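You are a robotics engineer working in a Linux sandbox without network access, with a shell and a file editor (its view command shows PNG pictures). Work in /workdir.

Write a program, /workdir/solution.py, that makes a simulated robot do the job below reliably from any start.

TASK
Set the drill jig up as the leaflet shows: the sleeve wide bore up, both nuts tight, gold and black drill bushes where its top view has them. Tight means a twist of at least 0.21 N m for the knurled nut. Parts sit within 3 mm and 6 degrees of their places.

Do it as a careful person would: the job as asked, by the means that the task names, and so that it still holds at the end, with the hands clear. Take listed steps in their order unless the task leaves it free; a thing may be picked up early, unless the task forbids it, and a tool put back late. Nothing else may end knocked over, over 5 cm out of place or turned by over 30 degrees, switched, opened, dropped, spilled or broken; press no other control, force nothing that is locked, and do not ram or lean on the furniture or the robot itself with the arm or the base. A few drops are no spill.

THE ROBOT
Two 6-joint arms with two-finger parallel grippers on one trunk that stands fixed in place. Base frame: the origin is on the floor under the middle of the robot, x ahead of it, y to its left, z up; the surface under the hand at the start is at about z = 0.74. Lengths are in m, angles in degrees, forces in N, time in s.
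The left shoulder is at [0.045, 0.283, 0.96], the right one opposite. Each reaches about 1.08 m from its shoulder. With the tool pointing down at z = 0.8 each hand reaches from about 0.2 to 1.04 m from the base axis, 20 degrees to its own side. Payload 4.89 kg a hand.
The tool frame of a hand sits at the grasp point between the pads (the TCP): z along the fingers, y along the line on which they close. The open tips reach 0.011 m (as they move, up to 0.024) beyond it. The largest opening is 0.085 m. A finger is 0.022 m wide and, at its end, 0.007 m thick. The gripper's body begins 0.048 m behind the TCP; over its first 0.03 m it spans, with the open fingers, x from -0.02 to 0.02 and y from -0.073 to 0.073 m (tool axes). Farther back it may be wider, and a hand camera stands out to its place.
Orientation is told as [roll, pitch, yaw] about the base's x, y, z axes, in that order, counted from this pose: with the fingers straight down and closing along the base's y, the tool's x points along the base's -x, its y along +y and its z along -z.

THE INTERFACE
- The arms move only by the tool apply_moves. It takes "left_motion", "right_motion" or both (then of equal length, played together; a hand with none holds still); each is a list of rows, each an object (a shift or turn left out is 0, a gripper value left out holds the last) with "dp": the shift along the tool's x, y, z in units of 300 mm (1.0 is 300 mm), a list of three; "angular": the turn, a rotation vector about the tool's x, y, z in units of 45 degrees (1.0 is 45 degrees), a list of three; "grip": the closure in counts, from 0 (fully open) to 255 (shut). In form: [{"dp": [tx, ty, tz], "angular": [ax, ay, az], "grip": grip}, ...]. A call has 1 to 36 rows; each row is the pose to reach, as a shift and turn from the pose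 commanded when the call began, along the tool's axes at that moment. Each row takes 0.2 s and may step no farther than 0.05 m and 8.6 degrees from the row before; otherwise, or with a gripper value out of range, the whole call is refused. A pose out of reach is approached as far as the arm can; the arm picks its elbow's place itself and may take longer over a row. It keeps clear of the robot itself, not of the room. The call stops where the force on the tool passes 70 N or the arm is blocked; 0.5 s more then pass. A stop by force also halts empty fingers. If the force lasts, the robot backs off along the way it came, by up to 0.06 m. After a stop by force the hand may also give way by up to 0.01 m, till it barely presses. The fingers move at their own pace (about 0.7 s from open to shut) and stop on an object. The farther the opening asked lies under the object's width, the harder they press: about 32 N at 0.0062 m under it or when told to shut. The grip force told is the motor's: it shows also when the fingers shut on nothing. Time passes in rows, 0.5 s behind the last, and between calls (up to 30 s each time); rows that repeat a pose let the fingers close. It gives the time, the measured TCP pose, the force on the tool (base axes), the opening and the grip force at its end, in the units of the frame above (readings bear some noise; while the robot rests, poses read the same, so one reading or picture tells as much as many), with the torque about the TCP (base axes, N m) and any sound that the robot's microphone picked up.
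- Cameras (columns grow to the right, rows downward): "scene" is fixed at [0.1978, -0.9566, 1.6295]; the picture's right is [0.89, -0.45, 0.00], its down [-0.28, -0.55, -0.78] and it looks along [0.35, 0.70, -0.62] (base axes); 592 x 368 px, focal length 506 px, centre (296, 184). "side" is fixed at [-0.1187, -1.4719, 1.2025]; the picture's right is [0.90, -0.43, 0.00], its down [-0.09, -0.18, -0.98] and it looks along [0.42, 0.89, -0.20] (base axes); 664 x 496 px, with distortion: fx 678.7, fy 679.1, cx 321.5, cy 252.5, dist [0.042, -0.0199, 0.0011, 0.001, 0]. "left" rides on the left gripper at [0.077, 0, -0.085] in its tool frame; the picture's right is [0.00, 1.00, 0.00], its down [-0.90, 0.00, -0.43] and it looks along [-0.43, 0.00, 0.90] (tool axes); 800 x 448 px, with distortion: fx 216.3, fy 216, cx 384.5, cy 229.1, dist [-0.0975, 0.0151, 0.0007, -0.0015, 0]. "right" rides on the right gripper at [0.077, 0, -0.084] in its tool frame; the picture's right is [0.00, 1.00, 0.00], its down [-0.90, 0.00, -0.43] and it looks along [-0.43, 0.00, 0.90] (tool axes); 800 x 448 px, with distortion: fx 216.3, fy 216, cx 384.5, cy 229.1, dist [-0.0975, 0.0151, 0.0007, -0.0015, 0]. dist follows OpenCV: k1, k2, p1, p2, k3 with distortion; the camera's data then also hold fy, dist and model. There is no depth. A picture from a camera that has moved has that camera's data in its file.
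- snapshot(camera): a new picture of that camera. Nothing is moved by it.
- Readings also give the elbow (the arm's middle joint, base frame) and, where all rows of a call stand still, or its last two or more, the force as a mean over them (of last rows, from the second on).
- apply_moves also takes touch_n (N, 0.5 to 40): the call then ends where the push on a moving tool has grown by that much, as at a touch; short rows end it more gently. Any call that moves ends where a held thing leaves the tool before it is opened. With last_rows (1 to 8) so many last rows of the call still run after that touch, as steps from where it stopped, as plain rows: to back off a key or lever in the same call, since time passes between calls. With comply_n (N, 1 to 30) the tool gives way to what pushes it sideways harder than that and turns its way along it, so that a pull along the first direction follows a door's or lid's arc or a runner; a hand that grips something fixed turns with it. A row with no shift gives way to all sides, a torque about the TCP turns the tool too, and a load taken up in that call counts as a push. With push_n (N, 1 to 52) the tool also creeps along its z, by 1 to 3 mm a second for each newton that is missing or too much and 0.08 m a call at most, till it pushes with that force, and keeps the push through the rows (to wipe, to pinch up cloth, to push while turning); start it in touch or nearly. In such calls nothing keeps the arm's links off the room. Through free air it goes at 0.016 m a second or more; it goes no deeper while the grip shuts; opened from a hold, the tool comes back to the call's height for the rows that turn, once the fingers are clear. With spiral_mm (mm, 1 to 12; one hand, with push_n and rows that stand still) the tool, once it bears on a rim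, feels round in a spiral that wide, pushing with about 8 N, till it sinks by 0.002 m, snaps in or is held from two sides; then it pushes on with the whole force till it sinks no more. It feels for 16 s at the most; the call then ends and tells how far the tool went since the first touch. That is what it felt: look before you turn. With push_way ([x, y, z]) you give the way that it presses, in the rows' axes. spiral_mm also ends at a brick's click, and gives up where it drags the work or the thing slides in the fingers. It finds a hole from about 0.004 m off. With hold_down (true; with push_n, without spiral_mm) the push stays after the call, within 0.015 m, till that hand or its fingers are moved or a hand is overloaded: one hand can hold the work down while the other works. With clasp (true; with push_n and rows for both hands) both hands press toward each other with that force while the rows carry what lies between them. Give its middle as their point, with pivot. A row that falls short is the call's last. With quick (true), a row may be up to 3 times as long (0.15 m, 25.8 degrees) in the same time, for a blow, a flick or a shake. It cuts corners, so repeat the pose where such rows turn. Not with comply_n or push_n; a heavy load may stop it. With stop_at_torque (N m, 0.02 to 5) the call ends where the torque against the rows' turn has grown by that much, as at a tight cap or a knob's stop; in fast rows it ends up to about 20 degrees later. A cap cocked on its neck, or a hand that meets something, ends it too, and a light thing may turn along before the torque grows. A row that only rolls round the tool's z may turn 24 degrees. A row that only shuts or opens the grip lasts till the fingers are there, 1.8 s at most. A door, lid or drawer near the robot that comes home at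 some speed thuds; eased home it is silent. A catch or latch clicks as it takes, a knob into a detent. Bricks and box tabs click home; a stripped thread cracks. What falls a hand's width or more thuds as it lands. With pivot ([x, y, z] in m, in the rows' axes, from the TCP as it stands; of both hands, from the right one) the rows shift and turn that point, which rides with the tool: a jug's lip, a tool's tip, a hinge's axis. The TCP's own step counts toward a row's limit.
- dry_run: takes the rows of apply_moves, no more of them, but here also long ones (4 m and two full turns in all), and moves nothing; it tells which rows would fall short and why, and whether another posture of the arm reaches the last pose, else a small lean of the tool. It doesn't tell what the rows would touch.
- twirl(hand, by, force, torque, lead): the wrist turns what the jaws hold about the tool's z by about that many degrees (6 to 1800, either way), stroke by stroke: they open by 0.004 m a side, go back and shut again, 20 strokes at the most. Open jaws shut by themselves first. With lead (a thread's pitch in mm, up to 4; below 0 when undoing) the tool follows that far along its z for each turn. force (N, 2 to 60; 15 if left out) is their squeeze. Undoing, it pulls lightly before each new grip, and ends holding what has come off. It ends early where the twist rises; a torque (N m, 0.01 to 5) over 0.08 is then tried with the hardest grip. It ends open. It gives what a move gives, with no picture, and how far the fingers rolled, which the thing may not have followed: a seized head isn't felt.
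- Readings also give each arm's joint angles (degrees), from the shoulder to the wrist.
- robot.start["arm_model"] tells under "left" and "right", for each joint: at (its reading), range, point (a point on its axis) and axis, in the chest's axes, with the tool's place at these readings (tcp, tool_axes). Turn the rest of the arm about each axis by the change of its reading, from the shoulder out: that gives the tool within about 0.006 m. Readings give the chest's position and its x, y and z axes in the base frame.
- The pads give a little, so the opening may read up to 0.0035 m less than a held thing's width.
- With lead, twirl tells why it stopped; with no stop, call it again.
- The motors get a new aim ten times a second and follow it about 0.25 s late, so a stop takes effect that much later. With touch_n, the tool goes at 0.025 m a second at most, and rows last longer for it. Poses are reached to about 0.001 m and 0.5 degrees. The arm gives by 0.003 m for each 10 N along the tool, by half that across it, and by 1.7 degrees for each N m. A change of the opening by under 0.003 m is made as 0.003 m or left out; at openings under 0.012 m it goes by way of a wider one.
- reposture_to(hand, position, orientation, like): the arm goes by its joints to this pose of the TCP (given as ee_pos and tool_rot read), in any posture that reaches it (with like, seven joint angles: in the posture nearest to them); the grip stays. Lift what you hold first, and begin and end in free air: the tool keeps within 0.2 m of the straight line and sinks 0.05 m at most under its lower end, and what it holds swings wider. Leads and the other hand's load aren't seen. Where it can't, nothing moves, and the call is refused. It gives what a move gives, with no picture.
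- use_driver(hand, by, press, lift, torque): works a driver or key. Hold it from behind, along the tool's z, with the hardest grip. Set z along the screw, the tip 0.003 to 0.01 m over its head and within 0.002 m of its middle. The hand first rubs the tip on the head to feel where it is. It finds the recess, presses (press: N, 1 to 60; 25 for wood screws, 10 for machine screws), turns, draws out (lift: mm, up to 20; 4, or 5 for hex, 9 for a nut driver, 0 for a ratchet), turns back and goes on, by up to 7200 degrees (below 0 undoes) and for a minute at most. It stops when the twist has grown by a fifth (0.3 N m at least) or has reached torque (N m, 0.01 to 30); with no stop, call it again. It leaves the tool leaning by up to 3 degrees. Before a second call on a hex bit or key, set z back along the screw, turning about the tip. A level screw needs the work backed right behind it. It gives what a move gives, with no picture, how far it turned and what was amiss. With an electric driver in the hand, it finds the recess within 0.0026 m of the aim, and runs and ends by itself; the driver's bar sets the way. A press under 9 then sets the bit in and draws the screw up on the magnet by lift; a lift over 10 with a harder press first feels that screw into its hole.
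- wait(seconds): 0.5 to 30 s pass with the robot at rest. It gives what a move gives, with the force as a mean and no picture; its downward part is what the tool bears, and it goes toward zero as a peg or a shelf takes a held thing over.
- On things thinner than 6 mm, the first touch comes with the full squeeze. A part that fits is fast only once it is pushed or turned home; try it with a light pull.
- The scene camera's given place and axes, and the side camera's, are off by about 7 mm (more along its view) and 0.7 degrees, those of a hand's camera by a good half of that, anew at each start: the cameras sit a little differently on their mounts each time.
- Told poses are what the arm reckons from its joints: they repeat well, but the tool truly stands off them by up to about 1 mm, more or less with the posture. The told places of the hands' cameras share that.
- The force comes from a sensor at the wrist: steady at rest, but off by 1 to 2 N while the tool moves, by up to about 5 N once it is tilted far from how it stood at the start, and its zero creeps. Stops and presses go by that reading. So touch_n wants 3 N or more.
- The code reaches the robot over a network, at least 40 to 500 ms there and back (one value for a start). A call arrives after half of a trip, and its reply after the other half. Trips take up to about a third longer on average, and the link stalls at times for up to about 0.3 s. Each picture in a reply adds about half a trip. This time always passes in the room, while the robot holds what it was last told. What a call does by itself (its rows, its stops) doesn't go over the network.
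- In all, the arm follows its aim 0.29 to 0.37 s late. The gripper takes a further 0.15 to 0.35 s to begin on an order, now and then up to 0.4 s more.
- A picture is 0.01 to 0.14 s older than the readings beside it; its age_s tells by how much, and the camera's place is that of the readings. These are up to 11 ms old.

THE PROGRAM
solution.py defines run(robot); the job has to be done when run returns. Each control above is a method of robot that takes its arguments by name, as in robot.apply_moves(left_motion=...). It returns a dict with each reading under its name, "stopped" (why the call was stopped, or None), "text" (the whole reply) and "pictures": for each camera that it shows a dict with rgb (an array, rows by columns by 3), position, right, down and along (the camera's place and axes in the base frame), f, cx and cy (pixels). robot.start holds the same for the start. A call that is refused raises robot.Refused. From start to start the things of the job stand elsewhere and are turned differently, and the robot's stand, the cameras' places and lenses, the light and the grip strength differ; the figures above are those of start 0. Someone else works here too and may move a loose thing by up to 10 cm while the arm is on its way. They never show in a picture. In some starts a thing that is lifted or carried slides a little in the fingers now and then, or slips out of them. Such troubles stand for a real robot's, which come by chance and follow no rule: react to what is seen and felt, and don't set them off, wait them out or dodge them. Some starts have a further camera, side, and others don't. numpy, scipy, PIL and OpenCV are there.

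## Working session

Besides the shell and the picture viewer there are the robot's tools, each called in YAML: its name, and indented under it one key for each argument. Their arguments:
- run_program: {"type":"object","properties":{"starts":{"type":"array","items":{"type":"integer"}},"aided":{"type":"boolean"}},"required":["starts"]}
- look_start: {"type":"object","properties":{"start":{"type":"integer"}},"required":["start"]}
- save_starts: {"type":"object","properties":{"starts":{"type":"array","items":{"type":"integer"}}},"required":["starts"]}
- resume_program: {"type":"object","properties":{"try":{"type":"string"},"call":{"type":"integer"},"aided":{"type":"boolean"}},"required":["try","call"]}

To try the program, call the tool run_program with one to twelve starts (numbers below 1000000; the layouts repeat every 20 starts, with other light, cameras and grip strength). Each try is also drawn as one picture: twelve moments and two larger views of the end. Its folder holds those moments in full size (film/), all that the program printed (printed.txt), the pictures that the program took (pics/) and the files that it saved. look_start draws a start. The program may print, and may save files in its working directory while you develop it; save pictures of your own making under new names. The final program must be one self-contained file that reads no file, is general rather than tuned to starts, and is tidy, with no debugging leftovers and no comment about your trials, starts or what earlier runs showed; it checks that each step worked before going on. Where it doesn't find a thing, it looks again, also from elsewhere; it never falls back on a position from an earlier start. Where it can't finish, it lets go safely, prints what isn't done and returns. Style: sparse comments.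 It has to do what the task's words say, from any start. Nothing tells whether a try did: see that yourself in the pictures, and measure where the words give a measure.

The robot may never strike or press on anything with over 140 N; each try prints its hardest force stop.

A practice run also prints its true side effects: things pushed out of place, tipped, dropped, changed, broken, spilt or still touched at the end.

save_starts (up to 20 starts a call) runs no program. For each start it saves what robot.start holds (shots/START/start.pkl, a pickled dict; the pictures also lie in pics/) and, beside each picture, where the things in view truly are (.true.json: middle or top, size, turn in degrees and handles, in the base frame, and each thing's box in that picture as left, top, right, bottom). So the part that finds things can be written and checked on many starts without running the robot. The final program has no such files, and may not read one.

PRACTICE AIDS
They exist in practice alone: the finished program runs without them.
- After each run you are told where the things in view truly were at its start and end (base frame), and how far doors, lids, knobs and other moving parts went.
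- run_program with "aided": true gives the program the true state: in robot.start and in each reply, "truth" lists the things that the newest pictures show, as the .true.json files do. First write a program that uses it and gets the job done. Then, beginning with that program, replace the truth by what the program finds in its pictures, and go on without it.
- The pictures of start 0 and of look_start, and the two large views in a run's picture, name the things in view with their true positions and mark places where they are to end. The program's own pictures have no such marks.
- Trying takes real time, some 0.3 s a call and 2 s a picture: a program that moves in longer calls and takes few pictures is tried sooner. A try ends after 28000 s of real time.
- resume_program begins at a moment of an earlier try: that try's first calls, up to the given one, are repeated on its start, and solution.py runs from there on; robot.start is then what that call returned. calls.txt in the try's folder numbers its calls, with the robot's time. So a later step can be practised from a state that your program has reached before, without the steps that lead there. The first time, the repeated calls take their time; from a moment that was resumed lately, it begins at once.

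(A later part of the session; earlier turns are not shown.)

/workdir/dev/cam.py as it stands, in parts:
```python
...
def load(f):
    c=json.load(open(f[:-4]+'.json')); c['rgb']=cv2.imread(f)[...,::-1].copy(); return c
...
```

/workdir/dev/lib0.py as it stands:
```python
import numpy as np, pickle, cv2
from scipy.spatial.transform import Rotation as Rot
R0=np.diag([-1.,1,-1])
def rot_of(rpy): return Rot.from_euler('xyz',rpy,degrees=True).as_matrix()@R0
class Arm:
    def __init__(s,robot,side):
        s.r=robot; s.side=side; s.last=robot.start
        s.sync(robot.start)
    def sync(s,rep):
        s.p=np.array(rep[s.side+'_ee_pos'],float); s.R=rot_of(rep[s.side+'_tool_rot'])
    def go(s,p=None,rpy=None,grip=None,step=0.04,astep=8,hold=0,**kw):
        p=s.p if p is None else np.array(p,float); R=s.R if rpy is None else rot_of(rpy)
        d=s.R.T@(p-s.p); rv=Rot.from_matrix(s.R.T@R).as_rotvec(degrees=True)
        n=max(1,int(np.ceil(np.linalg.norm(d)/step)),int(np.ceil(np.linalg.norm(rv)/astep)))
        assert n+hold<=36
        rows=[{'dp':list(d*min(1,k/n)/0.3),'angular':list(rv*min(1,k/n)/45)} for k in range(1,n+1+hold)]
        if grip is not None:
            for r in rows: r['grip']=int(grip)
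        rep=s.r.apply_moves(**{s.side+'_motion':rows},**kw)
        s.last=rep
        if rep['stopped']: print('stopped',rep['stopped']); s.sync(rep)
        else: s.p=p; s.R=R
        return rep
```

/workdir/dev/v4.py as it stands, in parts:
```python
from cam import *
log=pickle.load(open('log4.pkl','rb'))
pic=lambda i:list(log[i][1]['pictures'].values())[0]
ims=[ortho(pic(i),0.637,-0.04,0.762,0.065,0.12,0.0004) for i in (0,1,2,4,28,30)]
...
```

View /workdir/dev/m.png

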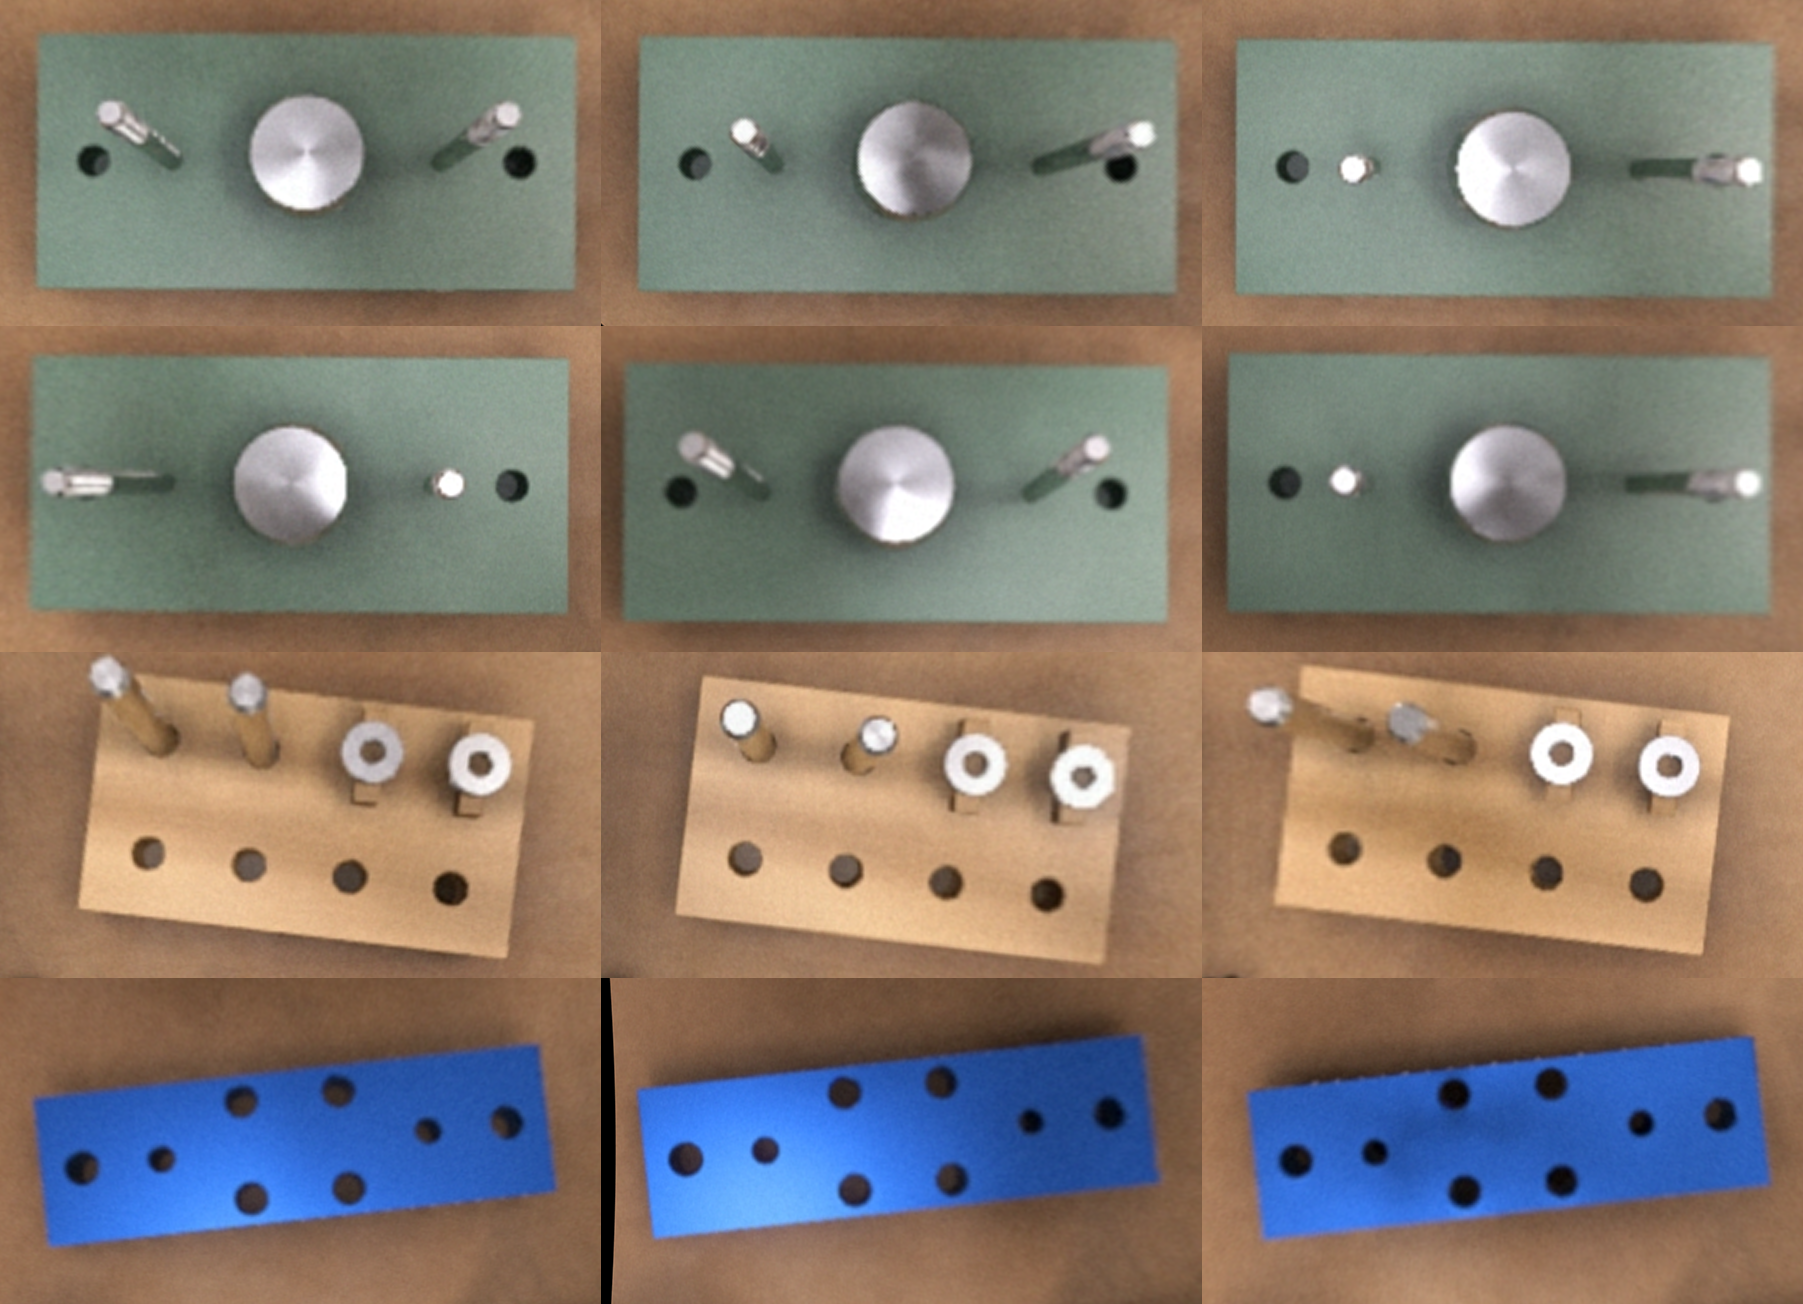

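View /workdir/dev/m2.png

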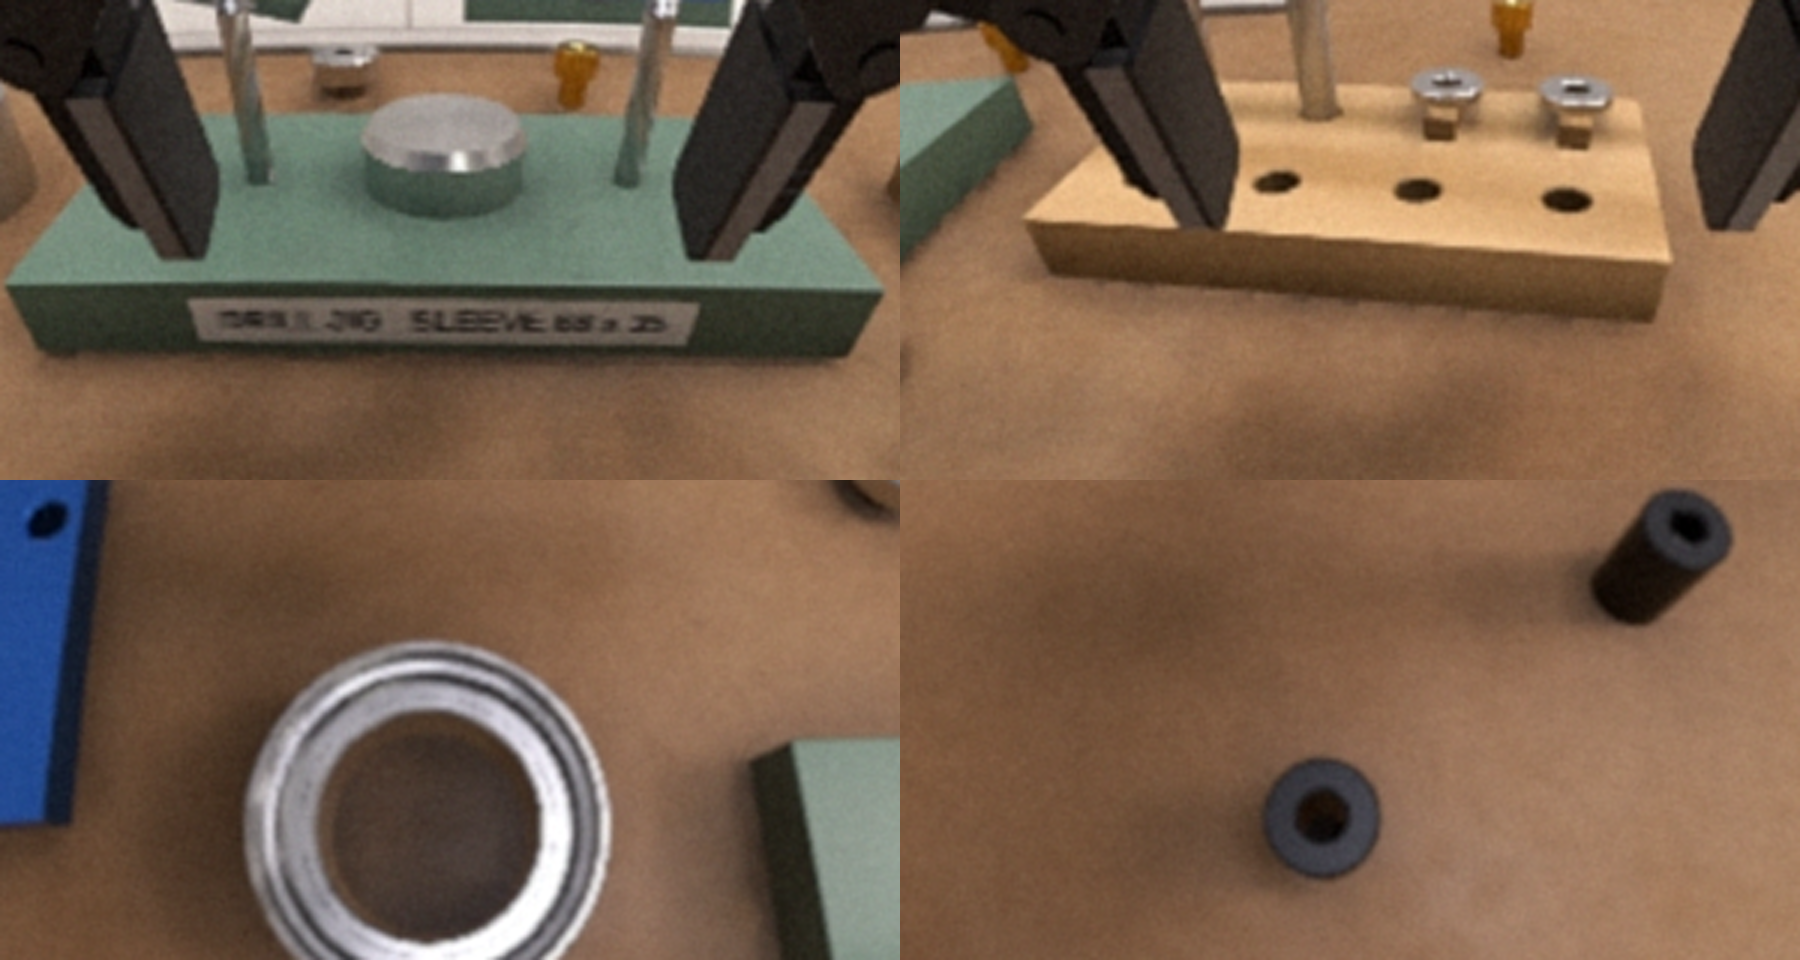

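```bash
cd /workdir/dev; cat > ba.py <<'E'
import numpy as np, cv2, pickle
from scipy.spatial.transform import Rotation as Rot
from scipy.optimize import least_squares
from scipy.ndimage import gaussian_filter1d
class View:
    def __init__(s,p,side):
        s.side=side; s.rgb=np.asarray(p['rgb'],np.float32); s.p0=np.array(p['position'],float)
        u,_,vt=np.linalg.svd(np.stack([p['right'],p['down'],p['along']],1)); s.R0=u@vt
        s.k=np.array(p.get('dist',[0]*5),float); s.f=np.array([p['f'],p.get('fy',p['f'])]); s.c=np.array([p['cx'],p['cy']])
    def pose(s,fix): return s.p0+s.R0@fix[:3], s.R0@Rot.from_rotvec(fix[3:6]).as_matrix()
    def project(s,P,fix):
        p,R=s.pose(fix); d=(P-p)@R
        x=d[...,0]/d[...,2]; y=d[...,1]/d[...,2]; k1,k2,p1,p2,k3=s.k
        f=s.f; c=s.c
        if len(fix)>6: f=f*(1+fix[6]); c=c+fix[7:9]; k1=k1+fix[9]
        r2=x*x+y*y; k=1+r2*(k1+r2*(k2+r2*k3))
        return np.stack([x*k+2*p1*x*y+p2*(r2+2*x*x),y*k+p1*(r2+2*y*y)+2*p2*x*y],-1)*f+c
    def edges(s,P,N,fix,key,reach):
        uv=s.project(P,fix); T=np.cross(N,[0,0,1.]); t=s.project(P+1e-4*T,fix)-uv; t/=np.linalg.norm(t,axis=1)[:,None]
        n=np.stack([t[:,1],-t[:,0]],1); n*=np.sign(np.sum(n*(s.project(P+1e-4*N,fix)-uv),1))[:,None]
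        o=np.arange(-reach-3,reach+3.01,0.25)
        g=s.rgb@np.array(key,np.float32)
        pr=0
        for a in (-1,0,1):
            q=(uv[:,None]+a*t[:,None]+o[None,:,None]*n[:,None]).astype(np.float32)
            pr=pr+cv2.remap(g,q[...,0],q[...,1],cv2.INTER_LINEAR)/3
        d=-gaussian_filter1d(pr,3.0,axis=1,order=1)*4
        i=np.argmax(d[:,12:-12],1)+12; r=np.arange(len(i)); a,b,c=d[r,i-1],d[r,i],d[r,i+1]
        off=o[i]+0.25*np.clip(0.5*(a-c)/np.minimum(a-2*b+c,-1e-6),-1,1)
        ok=(b>3)&(b>=a)&(b>=c)&(uv[:,0]>8)&(uv[:,0]<792)&(uv[:,1]>8)&(uv[:,1]<440)
        return uv+off[:,None]*n,n,ok,b
def circ(c,r,n=24,hole=False):
    a=np.arange(n)*2*np.pi/n; N=np.stack([np.cos(a),np.sin(a),0*a],1)
    return np.asarray(c)+r*N,(-N if hole else N)
def rect(a,b,z,n=20):
    P=[];N=[]; u=np.linspace(-.92,.92,n)
    for s in (-1,1):
        P+=[np.stack([u*a,s*b+0*u,z+0*u],1),np.stack([s*a+0*u,u*b,z+0*u],1)]; N+=[np.tile([0,s,0],(n,1)),np.tile([s,0,0],(n,1))]
    return np.vstack(P),np.vstack(N).astype(float)
def place(PN,x,y,a):
    R=Rot.from_euler('z',a).as_matrix(); return PN[0]@R.T+[x,y,0],PN[1]@R.T
E
cat > ba1.py <<'E'
from ba import *
import sys
log=pickle.load(open('log4.pkl','rb'))
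V={i:View(list(log[i][1]['pictures'].values())[0],list(log[i][1]['pictures'])[0]) for i in range(len(log))}
P0=dict(bx=.637,by=-.04,ba=np.pi/2,bz=.759,bl=.105,bw=.05,hp=.084,hr=.0062,sp=.0525,sz=.829,sr=.003,bossz=.774,bossr=.02,
 hx=.63,hy=-.287,ha=np.radians(-96),hz=.758,hl=.085,hw=.0475,hv=-.023,hpitch=.04,hhr=.0065,wu1=.021,wu2=.061,wv=.0235,wz=.772,wr=.0115,wri=.0045,pu1=-.06,pu2=-.02,pv=.0235,pz=.813,pr=.005,
 px=.765,py=.269,pa=np.radians(-173),ptz=.754,pl=.099,pw=.029,php=.084,phr=.0063,psp=.0525,psr=.0045,pbu=.019,pbv=.019,pbr=.0062,
 slx=.671,sly=.143,slz=.775,slr=.034,slz2=.76,slr2=.022,spx=.516,spy=.262,spz=.775,spr=.011,spri=.0045)
INTR=len(sys.argv)>1
nf=10 if INTR else 6
names=list(P0); x0=np.r_[[P0[n] for n in names],np.zeros(2*nf)]
G=(-1,1,0); W=(.33,.33,.33); B=(-.5,0,1)
def model(x):
    p=dict(zip(names,x)); q=type('o',(),p); M=[]
    bv=[0,1,2,3,4,5,6,7,28,29,30,31,32]
    b=lambda PN:place(PN,q.bx,q.by,q.ba)
    M.append(('brect',b(rect(q.bl,q.bw,q.bz)),G,bv,True))
    for s in (-1,1):
        M.append(('bhole',b(circ([s*q.hp,0,q.bz],q.hr,hole=True)),W,bv,False))
        M.append(('stud',b(circ([s*q.sp,0,q.sz],q.sr,12)),W,bv[:7]+bv[8:],True))
    M.append(('boss',b(circ([0,0,q.bossz],q.bossr,40)),(1,-.5,.5),bv,True))
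    h=lambda PN:place(PN,q.hx,q.hy,q.ha); hv=[8,9,10,11,12]
    M.append(('hrect',h(rect(q.hl,q.hw,q.hz)),W,hv,True))
    for k in (-1.5,-.5,.5,1.5): M.append(('hhole',h(circ([k*q.hpitch,q.hv,q.hz],q.hhr,hole=True)),W,hv[:4],False))
    for u in (q.wu1,q.wu2):
        M.append(('washer',h(circ([u,q.wv,q.wz],q.wr)),B,hv,True)); M.append(('washeri',h(circ([u,q.wv,q.wz],q.wri,12,hole=True)),B,hv[:4],False))
    for u in (q.pu1,q.pu2): M.append(('pillar',h(circ([u,q.pv,q.pz],q.pr,16)),B,hv[:4],False))
    f=lambda PN:place(PN,q.px,q.py,q.pa); pv=[33,34,35]
    M.append(('prect',f(rect(q.pl,q.pw,q.ptz)),(-1,0,1),pv,True))
    for s in (-1,1):
        M.append(('phole',f(circ([s*q.php,0,q.ptz],q.phr,hole=True)),(0,0,1),pv,False)); M.append(('pshole',f(circ([s*q.psp,0,q.ptz],q.psr,hole=True)),(0,0,1),pv,False))
        for t in (-1,1): M.append(('pbhole',f(circ([s*q.pbu,t*q.pbv,q.ptz],q.pbr,hole=True)),(0,0,1),pv,False))
    M.append(('sleeve',circ([q.slx,q.sly,q.slz],q.slr,60),B,[36,37,31,30],False))
    M.append(('sleevei',circ([q.slx,q.sly,q.slz2],q.slr2,60,hole=True),B,[36,37,30],False))
    M.append(('spacer',circ([q.spx,q.spy,q.spz],q.spr),(-1,0,1),[38,39],False))
    M.append(('spaceri',circ([q.spx,q.spy,q.spz],q.spri,hole=True),W,[38,39],False))
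    return M
fixof=lambda x,v:x[-2*nf:-nf] if v.side=='right' else x[-nf:]
x=x0.copy()
for reach in (7,5,3,2,1.5):
    obs=[]
    for j,(nm,(P,N),key,vs,sil) in enumerate(model(x)):
        for i in vs:
            v=V[i]; uv,n,ok,b=v.edges(P,N,fixof(x,v),key,reach)
            if sil: ok&=np.sum((v.pose(fixof(x,v))[0]-P)*N,1)<0.002
            obs.append((j,v,uv,n,ok))
    def res(x,split=False):
        M=model(x); r=[np.sum((v.project(M[j][1][0][ok],fixof(x,v))-uv[ok])*n[ok],1) for j,v,uv,n,ok in obs]
        if split: return r
        pr=np.r_[(x[:len(names)]-x0[:len(names)])/0.02,(x[names.index('ptz')]-.754)/1e-5,(x[names.index('wz')]-.772)/1e-5]
        return np.concatenate(r+[pr])
    x=least_squares(res,x,loss='cauchy',f_scale=max(.3,reach/5),x_scale='jac',max_nfev=15).x
print({n:round(float(np.degrees(a) if n in('ba','ha','pa') else a*1e3),2) for n,a in zip(names,x)})
for f in (x[-2*nf:-nf],x[-nf:]): print(np.round(f[:3]*1e3,2),np.round(np.degrees(f[3:6]),3),f[6:])
M=model(x); r=res(x,True); D={}
for (j,v,*_),e in zip(obs,r): D.setdefault((M[j][0],v.side),[]).append(e)
for k,e in D.items(): e=np.concatenate(e); print(k,len(e),np.round([np.median(e),np.median(np.abs(e))],2))
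E
time python3 ba1.py; python3 ba1.py 1 | head -3
```

```text
{'bx': 636.74, 'by': -40.3, 'ba': 90.04, 'bz': 764.56, 'bl': 104.69, 'bw': 49.81, 'hp': 82.7, 'hr': 6.17, 'sp': 51.83, 'sz': 829.62, 'sr': 3.1, 'bossz': 781.66, 'bossr': 20.07, 'hx': 629.76, 'hy': -287.22, 'ha': -96.36, 'hz': 760.3, 'hl': 84.72, 'hw': 47.22, 'hv': -22.44, 'hpitch': 39.9, 'hhr': 6.67, 'wu1': 21.85, 'wu2': 61.8, 'wv': 23.56, 'wz': 772.0, 'wr': 11.26, 'wri': 4.49, 'pu1': -60.11, 'pu2': -20.05, 'pv': 22.53, 'pz': 813.29, 'pr': 4.57, 'px': 765.03, 'py': 268.71, 'pa': -173.39, 'ptz': 754.0, 'pl': 98.87, 'pw': 29.17, 'php': 82.98, 'phr': 6.23, 'psp': 52.05, 'psr': 4.78, 'pbu': 18.98, 'pbv': 18.99, 'pbr': 6.09, 'slx': 671.6, 'sly': 142.61, 'slz': 776.28, 'slr': 33.61, 'slz2': 760.84, 'slr2': 23.24, 'spx': 515.43, 'spy': 261.98, 'spz': 776.01, 'spr': 10.57, 'spri': 4.97}
[ 1.31 -1.85  2.57] [-0.23   0.267 -0.286] []
[-1.87 -0.9   5.24] [-0.325  0.    -0.37 ] []
('brect', 'right') 557 [0.   0.16]
('brect', 'left') 400 [-0.02  0.16]
('bhole', 'right') 304 [0.03 0.18]
('bhole', 'left') 196 [-0.06  0.17]
('stud', 'right') 77 [0.05 0.18]
('stud', 'left') 66 [-0.06  0.25]
('boss', 'right') 211 [0.01 0.11]
('boss', 'left') 143 [-0.01  0.14]
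('hrect', 'right') 361 [0.   0.12]
('hhole', 'right') 384 [-0.01  0.14]
('washer', 'right') 135 [-0.    0.15]
('washeri', 'right') 96 [0.   0.14]
('pillar', 'right') 117 [-0.01  0.19]
('prect', 'left') 200 [-0.02  0.14]
('phole', 'left') 144 [-0.04  0.18]
('pshole', 'left') 144 [-0.03  0.19]
('pbhole', 'left') 288 [-0.01  0.15]
('sleeve', 'left') 145 [-0.01  0.14]
('sleevei', 'left') 120 [0.01 0.17]
('spacer', 'left') 48 [-0.01  0.11]
('spaceri', 'left') 48 [0.01 0.2 ]
{'bx': 636.77, 'by': -40.31, 'ba': 90.01, 'bz': 764.63, 'bl': 104.67, 'bw': 49.8, 'hp': 82.67, 'hr': 6.15, 'sp': 52.25, 'sz': 828.94, 'sr': 3.2, 'bossz': 781.67, 'bossr': 20.1, 'hx': 629.8, 'hy': -287.21, 'ha': -96.38, 'hz': 760.31, 'hl': 84.78, 'hw': 47.25, 'hv': -22.44, 'hpitch': 39.93, 'hhr': 6.68, 'wu1': 21.86, 'wu2': 61.84, 'wv': 23.58, 'wz': 772.0, 'wr': 11.28, 'wri': 4.48, 'pu1': -60.46, 'pu2': -20.15, 'pv': 22.64, 'pz': 812.77, 'pr': 4.6, 'px': 765.01, 'py': 268.71, 'pa': -173.42, 'ptz': 754.0, 'pl': 99.02, 'pw': 29.24, 'php': 83.04, 'phr': 6.22, 'psp': 52.14, 'psr': 4.8, 'pbu': 19.03, 'pbv': 19.03, 'pbr': 6.1, 'slx': 671.57, 'sly': 142.62, 'slz': 774.46, 'slr': 34.36, 'slz2': 759.29, 'slr2': 23.63, 'spx': 515.41, 'spy': 261.97, 'spz': 774.02, 'spr': 10.82, 'spri': 5.09}
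[ 1.21 -2.3   1.26] [-0.112  0.177 -0.27 ] [ 6.98648947e-03 -4.46522834e-01 -1.01732669e+00  3.91672071e-04]
[-2.12 -0.98  2.72] [-0.241 -0.177 -0.358] [ 0.01342521 -1.00746571 -0.52160312  0.00109257]
real	0m29.927s
user	0m31.721s
sys	0m0.459s
```

```bash
cd /workdir; cat dev/lib0.py > solution.py; cat >> solution.py <<'E'
def tip(w): return 0.011+np.sqrt(0.0575**2-(w/2-0.0055)**2)-0.044
def cnt(w): return int(round((0.0851-w)/0.000333))
def run(robot):
    R=Arm(robot,'right'); L=Arm(robot,'left')
    log=[]
    def snap(A,tag=''):
        r=robot.snapshot(camera=A.side); r['rep']=A.last; log.append((tag,r)); pickle.dump(log,open('log.pkl','wb'))
    def show(A,tag,r=None):
        r=r or A.last; s=A.side
        extra=[l for l in r['text'].split('\n') if not l.startswith(('left_','right_','chest','t:','left joints','right joints'))]
        print(tag,r['t'],r[s+'_ee_pos'],r[s+'_tool_rot'],'F',r[s+'_force'],'T',r[s+'_torque'],'w',r[s+'_width'],r[s+'_grasp_force'],extra)
    def fine(A,p):
        A.go(p,hold=1)
        for k in range(2):
            e=np.array(p)-A.last[A.side+'_ee_pos']; print('   err',np.round(e*1e3,1))
            if np.linalg.norm(e[:2])<0.00025: break
            A.go(A.p+e,hold=1)
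    def pick(A,tag,x,y,ztip,w,yaw,open_=0.014):
        z=ztip+tip(w)
        A.go([x,y,0.92],[0,0,yaw],grip=cnt(min(0.085,w+open_)))
        fine(A,[x,y,z+0.04]); snap(A,tag+' before')
        A.go(A.p-[0,0,0.04],step=0.004,touch_n=6); show(A,tag+' down')
        A.go(grip=255); show(A,tag+' grip'); snap(A,tag+' gripped')
        A.go([A.p[0],A.p[1],0.92],step=0.02,hold=2); show(A,tag+' lifted')
        return z
    def put(A,tag,x,y,z0,z1,yaw,w,open_=0.008):
        A.go([x,y,0.92],[0,0,yaw])
        fine(A,[x,y,z0+0.004]); snap(A,tag+' hover')
        d=z0+0.004-z1+0.002
        r=A.go(A.p-[0,0,d],step=max(0.001,d/35),touch_n=6); show(A,tag+' touch (want %.4f rim %.4f)'%(z1,z0))
        if r[A.side+'_ee_pos'][2]>z1+0.002:
            r=A.go(hold=3,push_n=12,spiral_mm=3); A.sync(r); show(A,tag+' spiral')
        return r
    def release(A,tag,w,open_=0.008):
        A.go(grip=cnt(w+open_)); show(A,tag+' open')
        A.go([A.p[0],A.p[1],0.92],step=0.02); snap(A,tag+' done')
    bx,by=0.6369,-0.0402; B=0.764
    R.go([0.4,-0.35,1.1])
    z=pick(L,'sleeve',0.6714,0.1427,0.755,0.068,-60,0.017); off=z-0.74
    put(L,'sleeve',bx,by,0.781+off,B+off,-90,0.068); release(L,'sleeve',0.068,0.017)
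    L.go([0.4,0.3,1.1],[0,0,0])
    a=np.radians(-96.37); H=lambda u,v:(0.6298+u*np.cos(a)-v*np.sin(a),-0.2872+u*np.sin(a)+v*np.cos(a))
    for s,u in ((1,-0.06),(-1,-0.02)):
        z=pick(R,'pillar',*H(u,0.0225),0.790,0.012,90-6.37); off=z-0.745
        put(R,'pillar',bx,by+s*0.083,B+off,0.744+off,90,0.012); release(R,'pillar',0.012)
    R.go([0.4,-0.35,1.1],[0,0,0])
    for s,(x,y) in ((-1,(0.5157,0.262)),(1,(0.579,0.179))):
        z=pick(L,'spacer',x,y,0.757,0.022,-30); off=z-0.74
        put(L,'spacer',bx,by+s*0.052,0.829+off,0.80+off,-90,0.022)
        L.go([L.p[0],L.p[1],B+off-0.002],step=0.0012,touch_n=6); show(L,'spacer seat want %.4f'%(B+off))
        release(L,'spacer',0.022)
    z=pick(L,'plate',0.765,0.2687,0.742,0.058,6.6,0.02); off=z-0.74
    put(L,'plate',bx,by,0.829+off,0.799+off,-90,0.058); release(L,'plate',0.058,0.012)
    L.go([0.4,0.3,1.1],[0,0,0])
    for s,u in ((1,0.022),(-1,0.062)):
        z=pick(R,'washer',*H(u,0.0235),0.7675,0.023,-6.37,0.008); off=z-0.768
        put(R,'washer',bx,by+s*0.052,0.829+off,0.8145+off,90,0.023); release(R,'washer',0.023)
    for s,(x,y) in ((1,(0.73,-0.184)),(-1,(0.771,0.004))):
        z=pick(R,'nut',x,y,0.746,0.030,45 if s>0 else 0); off=z-0.74
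        R.go([bx,by+s*0.052,0.92],[0,0,60]); fine(R,[bx,by+s*0.052,0.833+off]); snap(R,'nut hover')
        R.go(R.p-[0,0,0.016],step=0.0007,touch_n=4); show(R,'nut touch, rim %.4f'%(0.829+off))
        for k in range(4):
            r=robot.twirl(hand='right',by=1080,force=15,torque=0.3,lead=1.25); R.sync(r); R.last=r; show(R,'twirl')
            if 'twist' in r['text']: break
        R.go([R.p[0],R.p[1],0.92],step=0.02); snap(R,'nut done')
    for (x,y),(u,v) in zip(((0.759,-0.097),(0.766,-0.338),(0.451,-0.323),(0.552,-0.166)),((1,-1),(-1,1),(1,1),(-1,-1))):
        z=pick(R,'bush',x,y,0.756,0.019,0); off=z-0.74
        put(R,'bush',bx+u*0.019,by+v*0.019,0.813+off,0.799+off,90,0.019); release(R,'bush',0.019,0.006)
    R.go([bx+0.04,by,0.9],[0,0,0]); snap(R,'end')
    R.go([bx-0.07,by,0.86],[0,-20,0]); snap(R,'end')
E
```

```text
(no output)
```

run_program:
  starts: [0]
  aided: true

```text
start 0: the program ran to its end; ended at 836 s after 260 calls; force stops 0; side effects: none; picture: runs/005_start0/film.png
truly, at the start (base frame, m): undrilled steel sleeve middle [0.671, 0.143, 0.757], turned 25.0 degrees; jig plate middle [0.765, 0.269, 0.747], turned -173.0 degrees; guide pillar middle [0.659, -0.23, 0.779], turned -96.0 degrees; spacer middle [0.516, 0.262, 0.757], turned 165.0 degrees; thick washer middle [0.651, -0.311, 0.77], turned -96.0 degrees; guide pillar middle [0.655, -0.269, 0.779], turned -96.0 degrees; spacer middle [0.579, 0.179, 0.757], turned -149.0 degrees; thick washer middle [0.647, -0.351, 0.77], turned -96.0 degrees; drill bush middle [0.759, -0.097, 0.753], turned -36.0 degrees; drill bush middle [0.766, -0.338, 0.753], turned 105.0 degrees; drill bush middle [0.451, -0.323, 0.753], turned -36.0 degrees; drill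 bush middle [0.552, -0.166, 0.753], turned 8.0 degrees; knurled nut middle [0.73, -0.184, 0.75], turned 51.0 degrees; knurled nut middle [0.771, 0.004, 0.75], turned -140.0 degrees; jig parts holder middle [0.63, -0.287, 0.754], turned -96.0 degrees; drill jig base middle [0.637, -0.04, 0.784], turned -90.0 degrees
truly, at the end (base frame, m): undrilled steel sleeve middle [0.74, 0.135, 0.757], turned 26.0 degrees; jig plate middle [0.716, -0.034, 0.761], turned 83.0 degrees; guide pillar middle [0.637, 0.043, 0.782], turned -78.0 degrees; spacer middle [0.637, -0.093, 0.781], turned 104.0 degrees; thick washer middle [0.637, 0.012, 0.801], turned 11.0 degrees; guide pillar middle [0.636, -0.123, 0.782], turned -100.0 degrees; spacer middle [0.636, 0.012, 0.781], turned 150.0 degrees; thick washer middle [0.637, -0.093, 0.801], turned -1.0 degrees; drill bush middle [0.659, -0.073, 0.774], turned 57.0 degrees; drill bush middle [0.61, 0.012, 0.773], turned 89.0 degrees; drill bush middle [0.434, -0.336, 0.75], turned -50.0 degrees; drill bush middle [0.558, -0.134, 0.75], turned -12.0 degrees; knurled nut middle [0.637, 0.012, 0.826], turned 66.0 degrees; knurled nut middle [0.637, -0.092, 0.826], turned -80.0 degrees; drill jig base middle [0.637, -0.04, 0.784], turned -90.0 degrees; jig parts holder middle [0.63, -0.287, 0.754], turned -96.0 degrees
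07, 0.01] w 0.0243 0.0 []
   err [-0.4  0.  -0.1]
   err [-0.5  0.  -0.2]
bush down 752.5 [0.7654, -0.3382, 0.78] [0.0, -0.1, 0.2] F [0.5, 0.6, 0.3] T [-0.07, 0.07, 0.01] w 0.0336 0.0 []
bush grip 754.0 [0.7654, -0.3382, 0.78] [0.0, -0.1, 0.2] F [0.3, 0.3, 0.4] T [-0.03, 0.06, 0.01] w 0.0189 31.6 []
bush lifted 757.2 [0.7652, -0.3377, 0.9203] [0.0, -0.1, 0.2] F [0.6, 0.2, 0.4] T [-0.03, 0.09, -0.01] w 0.0189 31.8 []
   err [ 0.2  0.3 -0.3]
   err [ 0.1  0.3 -0.4]
bush touch (want 0.8394 rim 0.8534) 769.6 [0.6187, -0.0209, 0.8374] [-0.1, 0.0, 90.0] F [0.2, 0.2, 0.6] T [-0.02, 0.03, 0.01] w 0.0189 32.1 []
bush open 771.0 [0.6187, -0.0209, 0.8375] [-0.1, 0.0, 90.0] F [0.4, 0.2, 1.4] T [-0.03, 0.05, 0.0] w 0.0243 0.0 []
   err [ 0.5  0.2 -0.7]
   err [-0.8 -0.1  0.2]
bush down 784.1 [0.4507, -0.3229, 0.7804] [0.0, 0.0, 0.1] F [0.0, 0.3, 1.5] T [-0.03, 0.0, 0.0] w 0.0323 0.0 []
bush grip 785.6 [0.4507, -0.3229, 0.7805] [0.0, 0.0, 0.1] F [-0.2, 0.2, 2.0] T [-0.03, -0.02, 0.01] w 0.0189 31.6 []
stopped stopped in row 5 (right hand): the held thing left the tool; the commanded pose is now the measured one
bush lifted 787.5 [0.4509, -0.3229, 0.8511] [-0.1, -0.1, 0.1] F [0.3, 0.0, -0.1] T [0.0, 0.06, 0.0] w 0.0 25.5 ['stopped in row 5 (right hand): the held thing left the tool; the commanded pose is now the measured one']
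   err [-0.4  0.2 -0.7]
   err [0.6 0.1 0.2]
bush touch (want 0.8394 rim 0.8534) 799.9 [0.6554, -0.021, 0.8377] [0.0, 0.1, 89.9] F [-0.6, -0.2, 0.7] T [0.04, -0.09, 0.01] w 0.0 26.1 []
bush open 801.4 [0.6565, -0.0215, 0.8377] [0.0, 0.1, 89.9] F [-0.2, -0.2, 0.4] T [0.03, -0.04, 0.01] w 0.0248 0.1 []
   err [ 0.1 -0.1 -0.5]
bush down 811.9 [0.5519, -0.1662, 0.7805] [0.1, -0.1, 0.1] F [-0.3, -0.4, 0.7] T [0.05, -0.04, 0.0] w 0.0328 0.0 []
bush grip 813.6 [0.5519, -0.1662, 0.7806] [0.1, -0.1, 0.1] F [-0.2, -0.3, 1.1] T [0.05, -0.02, 0.0] w 0.0189 31.9 []
stopped stopped in row 7 (right hand): the held thing left the tool; the commanded pose is now the measured one
bush lifted 816.0 [0.5516, -0.1665, 0.9111] [0.2, -0.2, 0.1] F [0.1, -0.5, 0.9] T [0.06, 0.01, -0.02] w 0.0 26.0 ['stopped in row 7 (right hand): the held thing left the tool; the commanded pose is now the measured one']
   err [0.1 0.1 0.8]
bush touch (want 0.8394 rim 0.8534) 825.9 [0.618, -0.0593, 0.8373] [0.1, -0.1, 90.0] F [0.2, 0.5, 0.8] T [-0.08, 0.02, 0.01] w 0.0 25.8 []
bush open 827.6 [0.6179, -0.0593, 0.8373] [0.1, -0.1, 90.0] F [0.1, 0.7, 1.0] T [-0.1, 0.01, 0.0] w 0.0248 0.0 []
```

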